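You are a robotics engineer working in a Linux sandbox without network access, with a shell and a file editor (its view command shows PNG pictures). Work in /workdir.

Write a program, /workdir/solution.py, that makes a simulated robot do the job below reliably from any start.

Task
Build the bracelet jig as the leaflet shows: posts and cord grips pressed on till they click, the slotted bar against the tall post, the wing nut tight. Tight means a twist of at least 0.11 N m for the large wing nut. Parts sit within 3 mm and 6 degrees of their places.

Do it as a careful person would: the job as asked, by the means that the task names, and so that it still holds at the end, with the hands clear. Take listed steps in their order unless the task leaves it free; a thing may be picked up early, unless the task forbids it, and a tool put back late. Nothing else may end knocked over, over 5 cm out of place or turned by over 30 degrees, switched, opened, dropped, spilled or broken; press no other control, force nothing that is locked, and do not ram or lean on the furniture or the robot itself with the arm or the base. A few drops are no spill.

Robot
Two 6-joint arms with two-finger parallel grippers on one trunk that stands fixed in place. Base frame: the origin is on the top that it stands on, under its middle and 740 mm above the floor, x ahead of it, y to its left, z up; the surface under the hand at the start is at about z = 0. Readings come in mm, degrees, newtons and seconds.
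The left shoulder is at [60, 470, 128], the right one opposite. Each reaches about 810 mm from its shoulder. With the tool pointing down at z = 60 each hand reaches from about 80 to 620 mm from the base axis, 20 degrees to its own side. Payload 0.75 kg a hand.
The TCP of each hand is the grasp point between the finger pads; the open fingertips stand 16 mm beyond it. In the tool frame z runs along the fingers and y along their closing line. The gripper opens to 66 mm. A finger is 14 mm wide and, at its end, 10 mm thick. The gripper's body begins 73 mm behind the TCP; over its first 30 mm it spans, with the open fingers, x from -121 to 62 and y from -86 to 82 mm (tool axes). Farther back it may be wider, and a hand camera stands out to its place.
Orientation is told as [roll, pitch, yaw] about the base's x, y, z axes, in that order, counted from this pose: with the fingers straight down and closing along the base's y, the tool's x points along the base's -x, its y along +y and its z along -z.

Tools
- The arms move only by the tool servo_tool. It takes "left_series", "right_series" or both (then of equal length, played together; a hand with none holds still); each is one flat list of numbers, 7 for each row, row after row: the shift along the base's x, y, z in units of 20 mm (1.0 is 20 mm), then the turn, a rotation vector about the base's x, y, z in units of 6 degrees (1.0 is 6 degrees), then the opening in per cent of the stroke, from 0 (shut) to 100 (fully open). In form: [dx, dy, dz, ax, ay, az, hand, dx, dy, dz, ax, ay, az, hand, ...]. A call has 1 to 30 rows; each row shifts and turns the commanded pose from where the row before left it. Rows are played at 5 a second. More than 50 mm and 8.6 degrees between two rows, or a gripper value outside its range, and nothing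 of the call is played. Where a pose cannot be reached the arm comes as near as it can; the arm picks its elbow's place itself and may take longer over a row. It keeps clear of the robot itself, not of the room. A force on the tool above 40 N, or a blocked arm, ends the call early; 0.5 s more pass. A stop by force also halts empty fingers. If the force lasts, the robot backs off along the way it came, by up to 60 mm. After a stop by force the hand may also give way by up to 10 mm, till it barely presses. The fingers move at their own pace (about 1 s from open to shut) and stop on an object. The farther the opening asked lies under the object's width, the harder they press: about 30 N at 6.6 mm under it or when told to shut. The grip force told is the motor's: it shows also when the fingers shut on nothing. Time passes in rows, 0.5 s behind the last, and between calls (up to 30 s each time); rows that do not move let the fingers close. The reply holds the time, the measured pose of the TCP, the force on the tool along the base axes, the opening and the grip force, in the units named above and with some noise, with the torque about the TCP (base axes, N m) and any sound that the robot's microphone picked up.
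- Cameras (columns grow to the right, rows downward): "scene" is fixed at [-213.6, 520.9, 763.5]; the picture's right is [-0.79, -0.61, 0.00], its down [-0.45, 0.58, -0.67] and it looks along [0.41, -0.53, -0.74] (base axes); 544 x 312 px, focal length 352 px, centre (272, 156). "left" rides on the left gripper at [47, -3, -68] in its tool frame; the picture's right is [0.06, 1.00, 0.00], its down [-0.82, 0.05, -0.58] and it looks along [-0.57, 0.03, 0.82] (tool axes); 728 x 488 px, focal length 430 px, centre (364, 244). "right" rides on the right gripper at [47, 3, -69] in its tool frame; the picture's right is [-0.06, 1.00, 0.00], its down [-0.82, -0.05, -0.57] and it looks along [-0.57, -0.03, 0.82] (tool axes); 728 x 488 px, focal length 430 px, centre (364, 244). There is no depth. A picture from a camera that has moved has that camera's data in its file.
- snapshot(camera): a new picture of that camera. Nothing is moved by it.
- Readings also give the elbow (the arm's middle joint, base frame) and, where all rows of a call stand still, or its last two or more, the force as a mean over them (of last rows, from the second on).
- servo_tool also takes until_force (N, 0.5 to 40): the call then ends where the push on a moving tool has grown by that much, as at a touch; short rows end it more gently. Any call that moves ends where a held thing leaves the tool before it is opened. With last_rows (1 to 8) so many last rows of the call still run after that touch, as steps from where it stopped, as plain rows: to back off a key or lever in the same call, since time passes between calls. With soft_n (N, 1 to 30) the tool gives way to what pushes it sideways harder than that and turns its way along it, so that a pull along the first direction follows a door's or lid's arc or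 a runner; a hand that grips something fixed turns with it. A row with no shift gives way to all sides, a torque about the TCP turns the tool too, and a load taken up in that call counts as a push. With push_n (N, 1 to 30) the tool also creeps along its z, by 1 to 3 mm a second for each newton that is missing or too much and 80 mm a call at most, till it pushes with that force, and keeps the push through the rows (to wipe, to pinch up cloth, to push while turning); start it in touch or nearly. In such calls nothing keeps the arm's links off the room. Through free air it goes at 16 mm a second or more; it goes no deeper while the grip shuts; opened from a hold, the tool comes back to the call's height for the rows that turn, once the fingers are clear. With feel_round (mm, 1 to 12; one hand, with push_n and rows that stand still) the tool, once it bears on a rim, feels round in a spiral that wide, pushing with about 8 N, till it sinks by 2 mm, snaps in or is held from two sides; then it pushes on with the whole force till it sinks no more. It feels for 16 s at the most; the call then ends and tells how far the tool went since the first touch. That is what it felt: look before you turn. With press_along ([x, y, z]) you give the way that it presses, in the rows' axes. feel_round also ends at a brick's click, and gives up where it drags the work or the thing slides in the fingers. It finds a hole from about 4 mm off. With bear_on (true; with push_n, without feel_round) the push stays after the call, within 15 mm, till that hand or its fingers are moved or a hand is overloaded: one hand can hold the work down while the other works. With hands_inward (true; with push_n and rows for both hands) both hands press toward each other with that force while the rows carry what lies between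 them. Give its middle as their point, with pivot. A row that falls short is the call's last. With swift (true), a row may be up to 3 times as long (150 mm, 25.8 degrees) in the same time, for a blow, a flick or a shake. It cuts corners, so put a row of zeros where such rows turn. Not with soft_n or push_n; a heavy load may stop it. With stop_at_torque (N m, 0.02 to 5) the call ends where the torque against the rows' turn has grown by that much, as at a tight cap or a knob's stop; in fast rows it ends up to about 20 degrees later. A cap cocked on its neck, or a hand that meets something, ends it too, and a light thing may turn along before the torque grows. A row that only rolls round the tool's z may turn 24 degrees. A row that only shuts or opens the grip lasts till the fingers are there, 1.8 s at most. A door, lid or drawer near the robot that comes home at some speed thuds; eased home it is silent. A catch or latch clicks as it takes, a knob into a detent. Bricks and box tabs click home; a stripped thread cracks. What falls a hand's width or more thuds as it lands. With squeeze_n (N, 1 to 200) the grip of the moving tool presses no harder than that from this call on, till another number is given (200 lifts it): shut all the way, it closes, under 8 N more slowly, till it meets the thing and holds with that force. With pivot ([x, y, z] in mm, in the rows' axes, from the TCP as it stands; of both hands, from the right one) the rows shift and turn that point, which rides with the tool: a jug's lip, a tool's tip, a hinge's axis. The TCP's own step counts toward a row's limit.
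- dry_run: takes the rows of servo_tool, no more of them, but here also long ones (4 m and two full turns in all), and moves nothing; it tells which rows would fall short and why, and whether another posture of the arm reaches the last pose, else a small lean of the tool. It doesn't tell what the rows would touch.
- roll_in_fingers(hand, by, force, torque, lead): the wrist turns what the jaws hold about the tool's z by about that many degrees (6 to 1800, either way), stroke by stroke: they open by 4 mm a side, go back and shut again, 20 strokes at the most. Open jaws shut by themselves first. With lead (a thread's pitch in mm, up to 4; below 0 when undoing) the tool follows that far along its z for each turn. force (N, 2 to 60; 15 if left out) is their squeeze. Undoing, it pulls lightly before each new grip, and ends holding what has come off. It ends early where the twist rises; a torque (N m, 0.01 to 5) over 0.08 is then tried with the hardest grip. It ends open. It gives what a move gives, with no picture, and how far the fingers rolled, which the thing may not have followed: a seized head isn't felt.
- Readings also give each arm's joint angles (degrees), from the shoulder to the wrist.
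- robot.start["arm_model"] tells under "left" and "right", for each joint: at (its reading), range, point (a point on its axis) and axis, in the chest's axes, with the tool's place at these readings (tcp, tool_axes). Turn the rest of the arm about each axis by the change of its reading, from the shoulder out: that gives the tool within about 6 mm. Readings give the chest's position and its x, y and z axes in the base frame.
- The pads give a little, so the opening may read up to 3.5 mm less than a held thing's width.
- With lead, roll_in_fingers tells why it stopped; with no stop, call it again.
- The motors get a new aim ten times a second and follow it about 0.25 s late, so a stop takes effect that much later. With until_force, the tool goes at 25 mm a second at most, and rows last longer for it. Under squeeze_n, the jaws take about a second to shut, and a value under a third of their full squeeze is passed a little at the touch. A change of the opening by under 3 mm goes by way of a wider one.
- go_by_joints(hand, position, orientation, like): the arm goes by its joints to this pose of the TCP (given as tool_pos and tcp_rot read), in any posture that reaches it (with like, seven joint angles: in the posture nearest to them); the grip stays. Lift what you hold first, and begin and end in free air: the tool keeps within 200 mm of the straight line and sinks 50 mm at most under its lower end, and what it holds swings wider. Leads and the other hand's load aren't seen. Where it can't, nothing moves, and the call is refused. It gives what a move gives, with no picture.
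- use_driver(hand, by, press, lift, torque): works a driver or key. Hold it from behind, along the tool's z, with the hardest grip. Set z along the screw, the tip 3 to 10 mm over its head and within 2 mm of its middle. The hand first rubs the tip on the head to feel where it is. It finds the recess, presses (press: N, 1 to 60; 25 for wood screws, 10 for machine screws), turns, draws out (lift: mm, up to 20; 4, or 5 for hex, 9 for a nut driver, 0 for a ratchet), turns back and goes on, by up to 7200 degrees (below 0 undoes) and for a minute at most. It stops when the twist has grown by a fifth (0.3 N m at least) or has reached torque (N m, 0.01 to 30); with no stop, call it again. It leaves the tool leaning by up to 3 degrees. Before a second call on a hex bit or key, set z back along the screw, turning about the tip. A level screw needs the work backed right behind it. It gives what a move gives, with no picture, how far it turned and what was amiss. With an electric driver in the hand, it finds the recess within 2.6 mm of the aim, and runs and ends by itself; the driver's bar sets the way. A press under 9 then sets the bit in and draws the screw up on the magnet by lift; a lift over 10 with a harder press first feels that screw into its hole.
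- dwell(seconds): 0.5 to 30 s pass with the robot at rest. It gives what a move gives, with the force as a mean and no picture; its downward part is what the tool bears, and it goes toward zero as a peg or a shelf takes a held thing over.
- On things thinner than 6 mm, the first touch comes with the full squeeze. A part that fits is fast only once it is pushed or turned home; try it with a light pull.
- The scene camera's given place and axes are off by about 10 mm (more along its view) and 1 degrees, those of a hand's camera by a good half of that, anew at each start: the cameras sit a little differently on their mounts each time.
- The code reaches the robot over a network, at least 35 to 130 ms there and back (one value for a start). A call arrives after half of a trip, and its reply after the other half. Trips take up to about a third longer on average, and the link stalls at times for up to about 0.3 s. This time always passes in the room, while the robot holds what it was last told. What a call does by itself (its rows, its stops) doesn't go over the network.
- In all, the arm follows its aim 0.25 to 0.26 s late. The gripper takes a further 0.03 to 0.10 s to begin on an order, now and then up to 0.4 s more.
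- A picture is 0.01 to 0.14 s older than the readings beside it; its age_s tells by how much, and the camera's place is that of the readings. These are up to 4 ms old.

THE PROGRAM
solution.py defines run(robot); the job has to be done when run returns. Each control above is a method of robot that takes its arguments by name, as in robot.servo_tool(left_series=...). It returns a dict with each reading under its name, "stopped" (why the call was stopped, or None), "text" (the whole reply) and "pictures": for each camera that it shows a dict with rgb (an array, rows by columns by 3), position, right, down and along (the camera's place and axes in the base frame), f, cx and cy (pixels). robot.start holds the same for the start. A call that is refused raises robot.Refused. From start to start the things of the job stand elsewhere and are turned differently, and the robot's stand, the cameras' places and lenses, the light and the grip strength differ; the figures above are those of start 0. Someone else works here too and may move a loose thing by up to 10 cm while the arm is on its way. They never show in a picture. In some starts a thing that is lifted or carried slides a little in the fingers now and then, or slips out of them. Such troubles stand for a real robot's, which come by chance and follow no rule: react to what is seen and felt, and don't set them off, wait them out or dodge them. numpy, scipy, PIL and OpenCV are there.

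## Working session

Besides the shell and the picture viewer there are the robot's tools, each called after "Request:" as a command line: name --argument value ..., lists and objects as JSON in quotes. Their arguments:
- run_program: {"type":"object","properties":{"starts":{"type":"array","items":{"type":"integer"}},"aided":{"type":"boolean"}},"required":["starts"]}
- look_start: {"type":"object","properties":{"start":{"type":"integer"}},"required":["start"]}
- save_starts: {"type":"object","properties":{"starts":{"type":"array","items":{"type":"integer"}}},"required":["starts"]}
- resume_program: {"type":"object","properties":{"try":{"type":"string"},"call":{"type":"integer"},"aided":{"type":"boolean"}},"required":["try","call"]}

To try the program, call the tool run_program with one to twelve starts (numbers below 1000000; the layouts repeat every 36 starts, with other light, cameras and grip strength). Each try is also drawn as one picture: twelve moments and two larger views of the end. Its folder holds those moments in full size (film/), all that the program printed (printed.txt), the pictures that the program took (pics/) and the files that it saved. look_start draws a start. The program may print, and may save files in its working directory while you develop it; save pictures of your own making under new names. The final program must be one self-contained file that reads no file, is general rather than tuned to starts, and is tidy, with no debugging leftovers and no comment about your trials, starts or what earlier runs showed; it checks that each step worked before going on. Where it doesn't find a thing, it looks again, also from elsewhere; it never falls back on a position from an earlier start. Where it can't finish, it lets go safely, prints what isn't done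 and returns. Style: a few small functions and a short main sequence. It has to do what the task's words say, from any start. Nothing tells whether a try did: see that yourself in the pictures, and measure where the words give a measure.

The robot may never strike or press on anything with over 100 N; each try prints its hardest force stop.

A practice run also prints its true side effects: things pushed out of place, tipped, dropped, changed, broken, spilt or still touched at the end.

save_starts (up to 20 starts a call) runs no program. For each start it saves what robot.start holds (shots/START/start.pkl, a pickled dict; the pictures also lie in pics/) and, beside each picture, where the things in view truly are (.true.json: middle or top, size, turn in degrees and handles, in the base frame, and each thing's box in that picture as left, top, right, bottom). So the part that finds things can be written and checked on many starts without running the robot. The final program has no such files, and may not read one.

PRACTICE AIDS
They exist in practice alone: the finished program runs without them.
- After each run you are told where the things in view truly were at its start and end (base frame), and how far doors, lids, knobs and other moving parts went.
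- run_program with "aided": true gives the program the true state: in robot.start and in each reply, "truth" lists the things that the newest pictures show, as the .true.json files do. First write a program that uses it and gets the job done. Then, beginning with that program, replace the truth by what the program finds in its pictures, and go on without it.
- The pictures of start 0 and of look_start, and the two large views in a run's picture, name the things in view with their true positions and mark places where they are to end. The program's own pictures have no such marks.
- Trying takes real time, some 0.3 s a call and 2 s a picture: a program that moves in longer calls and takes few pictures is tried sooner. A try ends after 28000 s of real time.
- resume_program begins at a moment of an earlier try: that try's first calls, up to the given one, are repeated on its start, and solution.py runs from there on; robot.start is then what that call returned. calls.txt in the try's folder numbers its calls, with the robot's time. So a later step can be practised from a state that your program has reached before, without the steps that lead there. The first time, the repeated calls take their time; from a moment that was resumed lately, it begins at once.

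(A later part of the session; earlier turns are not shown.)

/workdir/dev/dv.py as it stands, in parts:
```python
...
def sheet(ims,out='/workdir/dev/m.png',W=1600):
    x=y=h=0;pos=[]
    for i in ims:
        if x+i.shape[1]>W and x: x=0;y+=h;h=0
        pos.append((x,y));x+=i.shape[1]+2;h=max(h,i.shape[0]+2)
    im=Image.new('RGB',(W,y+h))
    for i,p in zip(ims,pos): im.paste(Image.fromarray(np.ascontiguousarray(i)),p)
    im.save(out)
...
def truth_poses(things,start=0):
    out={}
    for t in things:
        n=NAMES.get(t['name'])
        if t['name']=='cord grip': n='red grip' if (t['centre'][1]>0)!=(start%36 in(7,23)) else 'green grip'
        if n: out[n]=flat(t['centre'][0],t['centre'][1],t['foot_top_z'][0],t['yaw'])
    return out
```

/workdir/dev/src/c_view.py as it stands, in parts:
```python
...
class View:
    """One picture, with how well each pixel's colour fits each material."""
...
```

Request:
run_program --starts '[37,39,41,43,48,51,52,57,59,65,69,71]' --aided true

```text
start 37: the program ran to its end; ended at 66 s after 26 calls; force stops 0; side effects: none; picture: runs/012_start37/film.png
truly, at the start (base frame, mm): ruled jig base middle [192.0, -50.0, 27.0], turned -173.0 degrees; slotted jig bar middle [194.0, 113.0, 12.0], turned -167.0 degrees; nylon washer middle [166.0, -162.0, 18.0], turned -97.0 degrees; tall jig post middle [-46.0, -93.0, 29.0], turned 121.0 degrees; large wing nut middle [298.0, -170.0, 8.0], turned 53.0 degrees; short jig post middle [123.0, 16.0, 23.0], turned 62.0 degrees; cord grip middle [27.0, 194.0, 12.0], turned 159.0 degrees; cord grip middle [57.0, -330.0, 12.0], turned -98.0 degrees; jig leaflet middle [472.0, 94.0, 133.0], turned -93.0 degrees; hardware rest middle [163.0, -189.0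, 8.0], turned -97.0 degrees
truly, at the end (base frame, mm): ruled jig base middle [192.0, -50.0, 27.0], turned -173.0 degrees; slotted jig bar middle [194.0, 113.0, 12.0], turned -167.0 degrees; nylon washer middle [166.0, -162.0, 18.0], turned -97.0 degrees; tall jig post middle [-46.0, -93.0, 29.0], turned 121.0 degrees; large wing nut middle [298.0, -170.0, 8.0], turned 53.0 degrees; short jig post middle [123.0, 16.0, 23.0], turned 62.0 degrees; cord grip middle [27.0, 194.0, 12.0], turned 159.0 degrees; cord grip middle [57.0, -330.0, 12.0], turned -98.0 degrees; hardware rest middle [163.0, -189.0, 8.0], turned -97.0 degrees; jig leaflet middle [472.0, 94.0, 133.0], turned -93.0 degrees

start 39: the program ran to its end; ended at 65 s after 26 calls; force stops 0; side effects: none; picture: runs/012_start39/film.png
truly, at the start (base frame, mm): ruled jig base middle [90.0, -50.0, 27.0], turned -90.0 degrees; slotted jig bar middle [155.0, 41.0, 12.0], turned 86.0 degrees; nylon washer middle [229.0, -113.0, 18.0], turned -95.0 degrees; tall jig post middle [130.0, -306.0, 29.0], turned -72.0 degrees; short jig post middle [24.0, 185.0, 23.0], turned 24.0 degrees; cord grip middle [122.0, 225.0, 12.0], turned 108.0 degrees; cord grip middle [33.0, -275.0, 12.0], turned -165.0 degrees; jig leaflet middle [436.0, -173.0, 133.0], turned -95.0 degrees; hardware rest middle [226.0, -140.0, 8.0], turned -95.0 degrees
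truly, at the end (base frame, mm): ruled jig base middle [90.0, -50.0, 27.0], turned -90.0 degrees; slotted jig bar middle [155.0, 41.0, 12.0], turned 86.0 degrees; nylon washer middle [229.0, -113.0, 18.0], turned -95.0 degrees; tall jig post middle [130.0, -306.0, 29.0], turned -72.0 degrees; short jig post middle [24.0, 185.0, 23.0], turned 24.0 degrees; cord grip middle [122.0, 225.0, 12.0], turned 108.0 degrees; cord grip middle [33.0, -275.0, 12.0], turned -165.0 degrees; hardware rest middle [226.0, -140.0, 8.0], turned -95.0 degrees; jig leaflet middle [436.0, -173.0, 133.0], turned -95.0 degrees; masking tape roll middle [570.0, 350.0, 12.0], turned -90.0 degrees

start 41: the program ran to its end; ended at 66 s after 26 calls; force stops 0; side effects: none; picture: runs/012_start41/film.png
truly, at the start (base frame, mm): ruled jig base middle [209.0, 85.0, 27.0], turned -101.0 degrees; slotted jig bar middle [170.0, -104.0, 12.0], turned 170.0 degrees; tall jig post middle [170.0, -200.0, 29.0], turned 4.0 degrees; large wing nut middle [355.0, -234.0, 8.0], turned 92.0 degrees; short jig post middle [80.0, 41.0, 23.0], turned -65.0 degrees; cord grip middle [23.0, 258.0, 12.0], turned 103.0 degrees; cord grip middle [66.0, -279.0, 12.0], turned -44.0 degrees; jig leaflet middle [480.0, -172.0, 133.0], turned -90.0 degrees; hardware rest middle [263.0, -261.0, 8.0], turned -74.0 degrees; sealed paste pot middle [550.0, 450.0, 42.0], turned -90.0 degrees
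truly, at the end (base frame, mm): ruled jig base middle [209.0, 85.0, 27.0], turned -101.0 degrees; slotted jig bar middle [170.0, -104.0, 12.0], turned 170.0 degrees; nylon washer middle [256.0, -235.0, 18.0], turned -74.0 degrees; tall jig post middle [170.0, -200.0, 29.0], turned 4.0 degrees; large wing nut middle [355.0, -234.0, 8.0], turned 92.0 degrees; short jig post middle [80.0, 41.0, 23.0], turned -65.0 degrees; cord grip middle [23.0, 258.0, 12.0], turned 103.0 degrees; cord grip middle [66.0, -279.0, 12.0], turned -44.0 degrees; hardware rest middle [263.0, -261.0, 8.0], turned -74.0 degrees; jig leaflet middle [480.0, -172.0, 133.0], turned -90.0 degrees

start 43: the program ran to its end; ended at 68 s after 26 calls; force stops 0; side effects: none; picture: runs/012_start43/film.png
truly, at the start (base frame, mm): ruled jig base middle [210.0, -50.0, 27.0], turned 90.0 degrees; slotted jig bar middle [121.0, -54.0, 12.0], turned -110.0 degrees; tall jig post middle [288.0, -22.0, 29.0], turned -110.0 degrees; short jig post middle [194.0, -245.0, 23.0], turned -63.0 degrees; cord grip middle [101.0, -311.0, 12.0], turned 13.0 degrees; cord grip middle [187.0, 157.0, 12.0], turned -54.0 degrees; hardware rest middle [99.0, 142.0, 8.0], turned 62.0 degrees
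truly, at the end (base frame, mm): ruled jig base middle [210.0, -50.0, 27.0], turned 90.0 degrees; slotted jig bar middle [121.0, -54.0, 12.0], turned -110.0 degrees; nylon washer middle [86.0, 119.0, 18.0], turned 62.0 degrees; tall jig post middle [288.0, -22.0, 29.0], turned -110.0 degrees; large wing nut middle [68.0, 269.0, 8.0], turned -178.0 degrees; short jig post middle [194.0, -245.0, 23.0], turned -63.0 degrees; cord grip middle [101.0, -311.0, 12.0], turned 13.0 degrees; cord grip middle [187.0, 157.0, 12.0], turned -54.0 degrees; hardware rest middle [99.0, 142.0, 8.0], turned 62.0 degrees; jig leaflet middle [-202.0, -152.0, 133.0], turned 87.0 degrees

start 48: the program ran to its end; ended at 69 s after 27 calls; force stops 0; side effects: none; picture: runs/012_start48/film.png
truly, at the start (base frame, mm): ruled jig base middle [90.0, 50.0, 27.0], turned -90.0 degrees; slotted jig bar middle [227.0, 126.0, 12.0], turned 76.0 degrees; nylon washer middle [225.0, -98.0, 18.0], turned -78.0 degrees; tall jig post middle [145.0, -72.0, 29.0], turned -18.0 degrees; large wing nut middle [372.0, -111.0, 8.0], turned 106.0 degrees; cord grip middle [116.0, 333.0, 12.0], turned -163.0 degrees; cord grip middle [144.0, -240.0, 12.0], turned 122.0 degrees; jig leaflet middle [445.0, 146.0, 133.0], turned -100.0 degrees; hardware rest middle [230.0, -124.0, 8.0], turned -78.0 degrees
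truly, at the end (base frame, mm): ruled jig base middle [90.0, 50.0, 27.0], turned -90.0 degrees; slotted jig bar middle [227.0, 126.0, 12.0], turned 76.0 degrees; nylon washer middle [225.0, -98.0, 18.0], turned -78.0 degrees; tall jig post middle [145.0, -72.0, 29.0], turned -18.0 degrees; large wing nut middle [372.0, -111.0, 8.0], turned 106.0 degrees; short jig post middle [34.0, 107.0, 23.0], turned 154.0 degrees; cord grip middle [116.0, 333.0, 12.0], turned -163.0 degrees; cord grip middle [144.0, -240.0, 12.0], turned 122.0 degrees; hardware rest middle [230.0, -124.0, 8.0], turned -78.0 degrees; sealed paste pot middle [550.0, 550.0, 42.0], turned -90.0 degrees; jig leaflet middle [445.0, 146.0, 133.0], turned -100.0 degrees

start 51: the program ran to its end; ended at 72 s after 27 calls; force stops 0; side effects: none; picture: runs/012_start51/film.png
truly, at the start (base frame, mm): ruled jig base middle [90.0, 50.0, 27.0], turned -90.0 degrees; slotted jig bar middle [262.0, 103.0, 12.0], turned -81.0 degrees; nylon washer middle [189.0, -69.0, 18.0], turned -55.0 degrees; tall jig post middle [100.0, -112.0, 29.0], turned 30.0 degrees; large wing nut middle [189.0, -176.0, 8.0], turned 20.0 degrees; short jig post middle [0.0, 118.0, 23.0], turned 91.0 degrees; cord grip middle [91.0, 321.0, 12.0], turned 150.0 degrees; cord grip middle [123.0, -245.0, 12.0], turned -45.0 degrees; jig leaflet middle [449.0, -57.0, 133.0], turned -85.0 degrees; hardware rest middle [204.0, -91.0, 8.0], turned -55.0 degrees; masking tape roll middle [570.0, 450.0, 12.0], turned -90.0 degrees; sealed paste pot middle [550.0, 550.0, 42.0], turned -90.0 degrees
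truly, at the end (base frame, mm): ruled jig base middle [90.0, 50.0, 27.0], turned -90.0 degrees; slotted jig bar middle [262.0, 103.0, 12.0], turned -81.0 degrees; nylon washer middle [189.0, -69.0, 18.0], turned -55.0 degrees; tall jig post middle [100.0, -112.0, 29.0], turned 30.0 degrees; large wing nut middle [189.0, -176.0, 8.0], turned 20.0 degrees; short jig post middle [0.0, 118.0, 23.0], turned 91.0 degrees; cord grip middle [91.0, 321.0, 12.0], turned 150.0 degrees; cord grip middle [123.0, -245.0, 12.0], turned -45.0 degrees; hardware rest middle [204.0, -91.0, 8.0], turned -55.0 degrees; jig leaflet middle [449.0, -57.0, 133.0], turned -85.0 degrees

start 52: the program ran to its end; ended at 67 s after 26 calls; force stops 0; side effects: none; picture: runs/012_start52/film.png
truly, at the start (base frame, mm): ruled jig base middle [47.0, -192.0, 27.0], turned 102.0 degrees; slotted jig bar middle [283.0, 153.0, 12.0], turned 68.0 degrees; nylon washer middle [206.0, -171.0, 18.0], turned -62.0 degrees; tall jig post middle [90.0, 1.0, 29.0], turned -117.0 degrees; short jig post middle [128.0, 199.0, 23.0], turned 54.0 degrees; cord grip middle [108.0, 264.0, 12.0], turned -36.0 degrees; cord grip middle [171.0, -302.0, 12.0], turned 80.0 degrees; sealed paste pot middle [550.0, 550.0, 42.0], turned -90.0 degrees; masking tape roll middle [570.0, 450.0, 12.0], turned -90.0 degrees; hardware rest middle [219.0, -195.0, 8.0], turned -62.0 degrees
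truly, at the end (base frame, mm): ruled jig base middle [47.0, -192.0, 27.0], turned 102.0 degrees; slotted jig bar middle [283.0, 153.0, 12.0], turned 68.0 degrees; nylon washer middle [206.0, -171.0, 18.0], turned -62.0 degrees; tall jig post middle [90.0, 1.0, 29.0], turned -117.0 degrees; large wing nut middle [291.0, -161.0, 8.0], turned 89.0 degrees; short jig post middle [128.0, 199.0, 23.0], turned 54.0 degrees; cord grip middle [108.0, 264.0, 12.0], turned -36.0 degrees; cord grip middle [171.0, -302.0, 12.0], turned 80.0 degrees; hardware rest middle [219.0, -195.0, 8.0], turned -62.0 degrees; sealed paste pot middle [550.0, 550.0, 42.0], turned -90.0 degrees; jig leaflet middle [517.0, -22.0, 133.0], turned -91.0 degrees

start 57: the program ran to its end; ended at 69 s after 27 calls; force stops 0; side effects: none; picture: runs/012_start57/film.png
truly, at the start (base frame, mm): ruled jig base middle [90.0, 50.0, 27.0], turned -90.0 degrees; slotted jig bar middle [213.0, 77.0, 12.0], turned 106.0 degrees; nylon washer middle [242.0, -120.0, 18.0], turned -90.0 degrees; tall jig post middle [137.0, -142.0, 29.0], turned 53.0 degrees; large wing nut middle [159.0, -70.0, 8.0], turned -85.0 degrees; short jig post middle [0.0, 102.0, 23.0], turned -29.0 degrees; cord grip middle [43.0, 279.0, 12.0], turned -2.0 degrees; cord grip middle [265.0, -249.0, 12.0], turned -76.0 degrees; jig leaflet middle [448.0, 55.0, 133.0], turned -103.0 degrees; hardware rest middle [242.0, -147.0, 8.0], turned -90.0 degrees
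truly, at the end (base frame, mm): ruled jig base middle [90.0, 50.0, 27.0], turned -90.0 degrees; slotted jig bar middle [213.0, 77.0, 12.0], turned 106.0 degrees; nylon washer middle [242.0, -120.0, 18.0], turned -90.0 degrees; tall jig post middle [137.0, -142.0, 29.0], turned 53.0 degrees; large wing nut middle [159.0, -70.0, 8.0], turned -85.0 degrees; short jig post middle [0.0, 102.0, 23.0], turned -29.0 degrees; cord grip middle [43.0, 279.0, 12.0], turned -2.0 degrees; cord grip middle [265.0, -249.0, 12.0], turned -76.0 degrees; hardware rest middle [242.0, -147.0, 8.0], turned -90.0 degrees; jig leaflet middle [448.0, 55.0, 133.0], turned -103.0 degrees; sealed paste pot middle [550.0, 550.0, 42.0], turned -90.0 degrees; masking tape roll middle [570.0, 450.0, 12.0], turned -90.0 degrees

start 59: the program ran to its end; ended at 67 s after 27 calls; force stops 0; side effects: none; picture: runs/012_start59/film.png
truly, at the start (base frame, mm): ruled jig base middle [172.0, -98.0, 27.0], turned 96.0 degrees; slotted jig bar middle [116.0, 108.0, 12.0], turned -169.0 degrees; tall jig post middle [190.0, 247.0, 29.0], turned -145.0 degrees; large wing nut middle [75.0, 202.0, 8.0], turned 45.0 degrees; short jig post middle [278.0, -53.0, 23.0], turned 113.0 degrees; cord grip middle [160.0, -275.0, 12.0], turned -136.0 degrees; cord grip middle [212.0, 346.0, 12.0], turned 59.0 degrees; hardware rest middle [95.0, 301.0, 8.0], turned 119.0 degrees
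truly, at the end (base frame, mm): ruled jig base middle [172.0, -98.0, 27.0], turned 96.0 degrees; slotted jig bar middle [116.0, 108.0, 12.0], turned -169.0 degrees; nylon washer middle [108.0, 277.0, 18.0], turned 119.0 degrees; tall jig post middle [190.0, 247.0, 29.0], turned -145.0 degrees; large wing nut middle [75.0, 202.0, 8.0], turned 45.0 degrees; short jig post middle [278.0, -53.0, 23.0], turned 113.0 degrees; cord grip middle [160.0, -275.0, 12.0], turned -136.0 degrees; cord grip middle [212.0, 346.0, 12.0], turned 59.0 degrees; hardware rest middle [95.0, 301.0, 8.0], turned 119.0 degrees; jig leaflet middle [-218.0, 78.0, 133.0], turned 95.0 degrees

start 65: the program ran to its end; ended at 64 s after 26 calls; force stops 0; side effects: none; picture: runs/012_start65/film.png
truly, at the start (base frame, mm): ruled jig base middle [90.0, -50.0, 27.0], turned -90.0 degrees; slotted jig bar middle [232.0, 2.0, 12.0], turned 157.0 degrees; nylon washer middle [282.0, -185.0, 18.0], turned -113.0 degrees; tall jig post middle [53.0, -252.0, 29.0], turned 129.0 degrees; large wing nut middle [309.0, -229.0, 5.0], turned 86.0 degrees; short jig post middle [127.0, 104.0, 23.0], turned 14.0 degrees; cord grip middle [199.0, 273.0, 12.0], turned 62.0 degrees; cord grip middle [118.0, -291.0, 12.0], turned -14.0 degrees; jig leaflet middle [491.0, -135.0, 133.0], turned -81.0 degrees; hardware rest middle [271.0, -210.0, 8.0], turned -113.0 degrees; masking tape roll middle [570.0, 350.0, 12.0], turned -90.0 degrees
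truly, at the end (base frame, mm): ruled jig base middle [90.0, -50.0, 27.0], turned -90.0 degrees; slotted jig bar middle [232.0, 2.0, 12.0], turned 157.0 degrees; nylon washer middle [282.0, -185.0, 18.0], turned -113.0 degrees; tall jig post middle [53.0, -252.0, 29.0], turned 129.0 degrees; large wing nut middle [309.0, -229.0, 5.0], turned 86.0 degrees; short jig post middle [127.0, 104.0, 23.0], turned 14.0 degrees; cord grip middle [199.0, 273.0, 12.0], turned 62.0 degrees; cord grip middle [118.0, -291.0, 12.0], turned -14.0 degrees; hardware rest middle [271.0, -210.0, 8.0], turned -113.0 degrees; sealed paste pot middle [550.0, 450.0, 42.0], turned -90.0 degrees; jig leaflet middle [491.0, -135.0, 133.0], turned -81.0 degrees; masking tape roll middle [570.0, 350.0, 12.0], turned -90.0 degrees

start 69: the program ran to its end; ended at 68 s after 27 calls; force stops 0; side effects: none; picture: runs/012_start69/film.png
truly, at the start (base frame, mm): ruled jig base middle [102.0, -76.0, 27.0], turned 87.0 degrees; slotted jig bar middle [225.0, 99.0, 12.0], turned -84.0 degrees; nylon washer middle [237.0, -119.0, 18.0], turned -93.0 degrees; tall jig post middle [36.0, -181.0, 29.0], turned 178.0 degrees; large wing nut middle [119.0, -223.0, 8.0], turned 170.0 degrees; short jig post middle [-13.0, 186.0, 23.0], turned 143.0 degrees; cord grip middle [63.0, 126.0, 12.0], turned 117.0 degrees; cord grip middle [173.0, -289.0, 12.0], turned -114.0 degrees; sealed paste pot middle [550.0, 450.0, 42.0], turned -90.0 degrees; masking tape roll middle [570.0, 350.0, 12.0], turned -90.0 degrees; jig leaflet middle [415.0, -122.0, 133.0], turned -79.0 degrees
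truly, at the end (base frame, mm): ruled jig base middle [102.0, -76.0, 27.0], turned 87.0 degrees; slotted jig bar middle [225.0, 99.0, 12.0], turned -84.0 degrees; nylon washer middle [237.0, -119.0, 18.0], turned -93.0 degrees; tall jig post middle [36.0, -181.0, 29.0], turned 178.0 degrees; large wing nut middle [119.0, -223.0, 8.0], turned 170.0 degrees; short jig post middle [-13.0, 186.0, 23.0], turned 143.0 degrees; cord grip middle [63.0, 126.0, 12.0], turned 117.0 degrees; cord grip middle [173.0, -289.0, 12.0], turned -114.0 degrees; hardware rest middle [235.0, -146.0, 8.0], turned -93.0 degrees; jig leaflet middle [415.0, -122.0, 133.0], turned -79.0 degrees; sealed paste pot middle [550.0, 450.0, 42.0], turned -90.0 degrees; masking tape roll middle [570.0, 350.0, 12.0], turned -90.0 degrees

start 71: the program ran to its end; ended at 72 s after 27 calls; force stops 0; side effects: none; picture: runs/012_start71/film.png
truly, at the start (base frame, mm): ruled jig base middle [98.0, 74.0, 27.0], turned -87.0 degrees; slotted jig bar middle [217.0, 237.0, 12.0], turned -101.0 degrees; nylon washer middle [175.0, -60.0, 18.0], turned -82.0 degrees; tall jig post middle [70.0, -104.0, 29.0], turned -82.0 degrees; large wing nut middle [259.0, -188.0, 8.0], turned -60.0 degrees; short jig post middle [5.0, 164.0, 23.0], turned -125.0 degrees; cord grip middle [16.0, 259.0, 12.0], turned -170.0 degrees; cord grip middle [34.0, -269.0, 12.0], turned -69.0 degrees; jig leaflet middle [455.0, 11.0, 133.0], turned -91.0 degrees; hardware rest middle [179.0, -87.0, 8.0], turned -82.0 degrees; masking tape roll middle [570.0, 450.0, 12.0], turned -90.0 degrees; sealed paste pot middle [550.0, 550.0, 42.0], turned -90.0 degrees
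truly, at the end (base frame, mm): ruled jig base middle [98.0, 74.0, 27.0], turned -87.0 degrees; slotted jig bar middle [217.0, 237.0, 12.0], turned -101.0 degrees; nylon washer middle [175.0, -60.0, 18.0], turned -82.0 degrees; tall jig post middle [70.0, -104.0, 29.0], turned -82.0 degrees; large wing nut middle [259.0, -188.0, 8.0], turned -60.0 degrees; short jig post middle [5.0, 164.0, 23.0], turned -125.0 degrees; cord grip middle [16.0, 259.0, 12.0], turned -170.0 degrees; cord grip middle [34.0, -269.0, 12.0], turned -69.0 degrees; hardware rest middle [179.0, -87.0, 8.0], turned -82.0 degrees; jig leaflet middle [455.0, 11.0, 133.0], turned -91.0 degrees; sealed paste pot middle [550.0, 550.0, 42.0], turned -90.0 degrees; masking tape roll middle [570.0, 450.0, 12.0], turned -90.0 degrees
```

```bash
cd /workdir/dev; cat > sv.py <<'E'
exec(open('/workdir/dev/dv.py').read())
SV=sorted(glob.glob('/workdir/runs/*/survey.pkl'))
def load_survey(f):
    st=int(f.split('start')[1].split('/')[0]);D=pickle.load(open(f,'rb'));T={}
    for side,j,p,t in D:
        p['rgb']=cv2.imdecode(p['rgb'],1)
        for x in t: T[x['name']+str(x['centre'][1]>0 if x['name']=='cord grip' else '')]=x
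    return st,D,truth_poses(T.values(),st)
E
python - <<'E'
exec(open('/workdir/dev/sv.py').read())
ims=[]
for f in SV:
    st,D,W=load_survey(f);k=0
    tcs={s:np.median([View(p).table_colour for sd,j,p,t in D if sd==s],0) for s in SIDES}
    print(st,tcs)
    for side,j,p,t in D:
        for x in t:
            if 'nut' in x['name'] and k<2:
                l,tp,r,b=x['box'];cx,cy=(l+r)//2,(tp+b)//2
                if 35<cx<690 and 35<cy<450:
                    v=View(p,tcs[side]);c=np.s_[cy-35:cy+35,cx-35:cx+35];k+=1
                    ims.append(cv2.resize(np.vstack([p['rgb'][c],(v.fits[c][...,[WOOD,TABLE,DARK]]*255).astype('uint8')]),None,fx=1.5,fy=1.5))
sheet(ims,W=1500)
E
```

```text
10 {'left': array([147.5, 160. , 164.5], dtype=float32), 'right': array([140., 157., 164.], dtype=float32)}Traceback (most recent call last):
  File "<stdin>", line 10, in <module>
KeyError: 'box'
```

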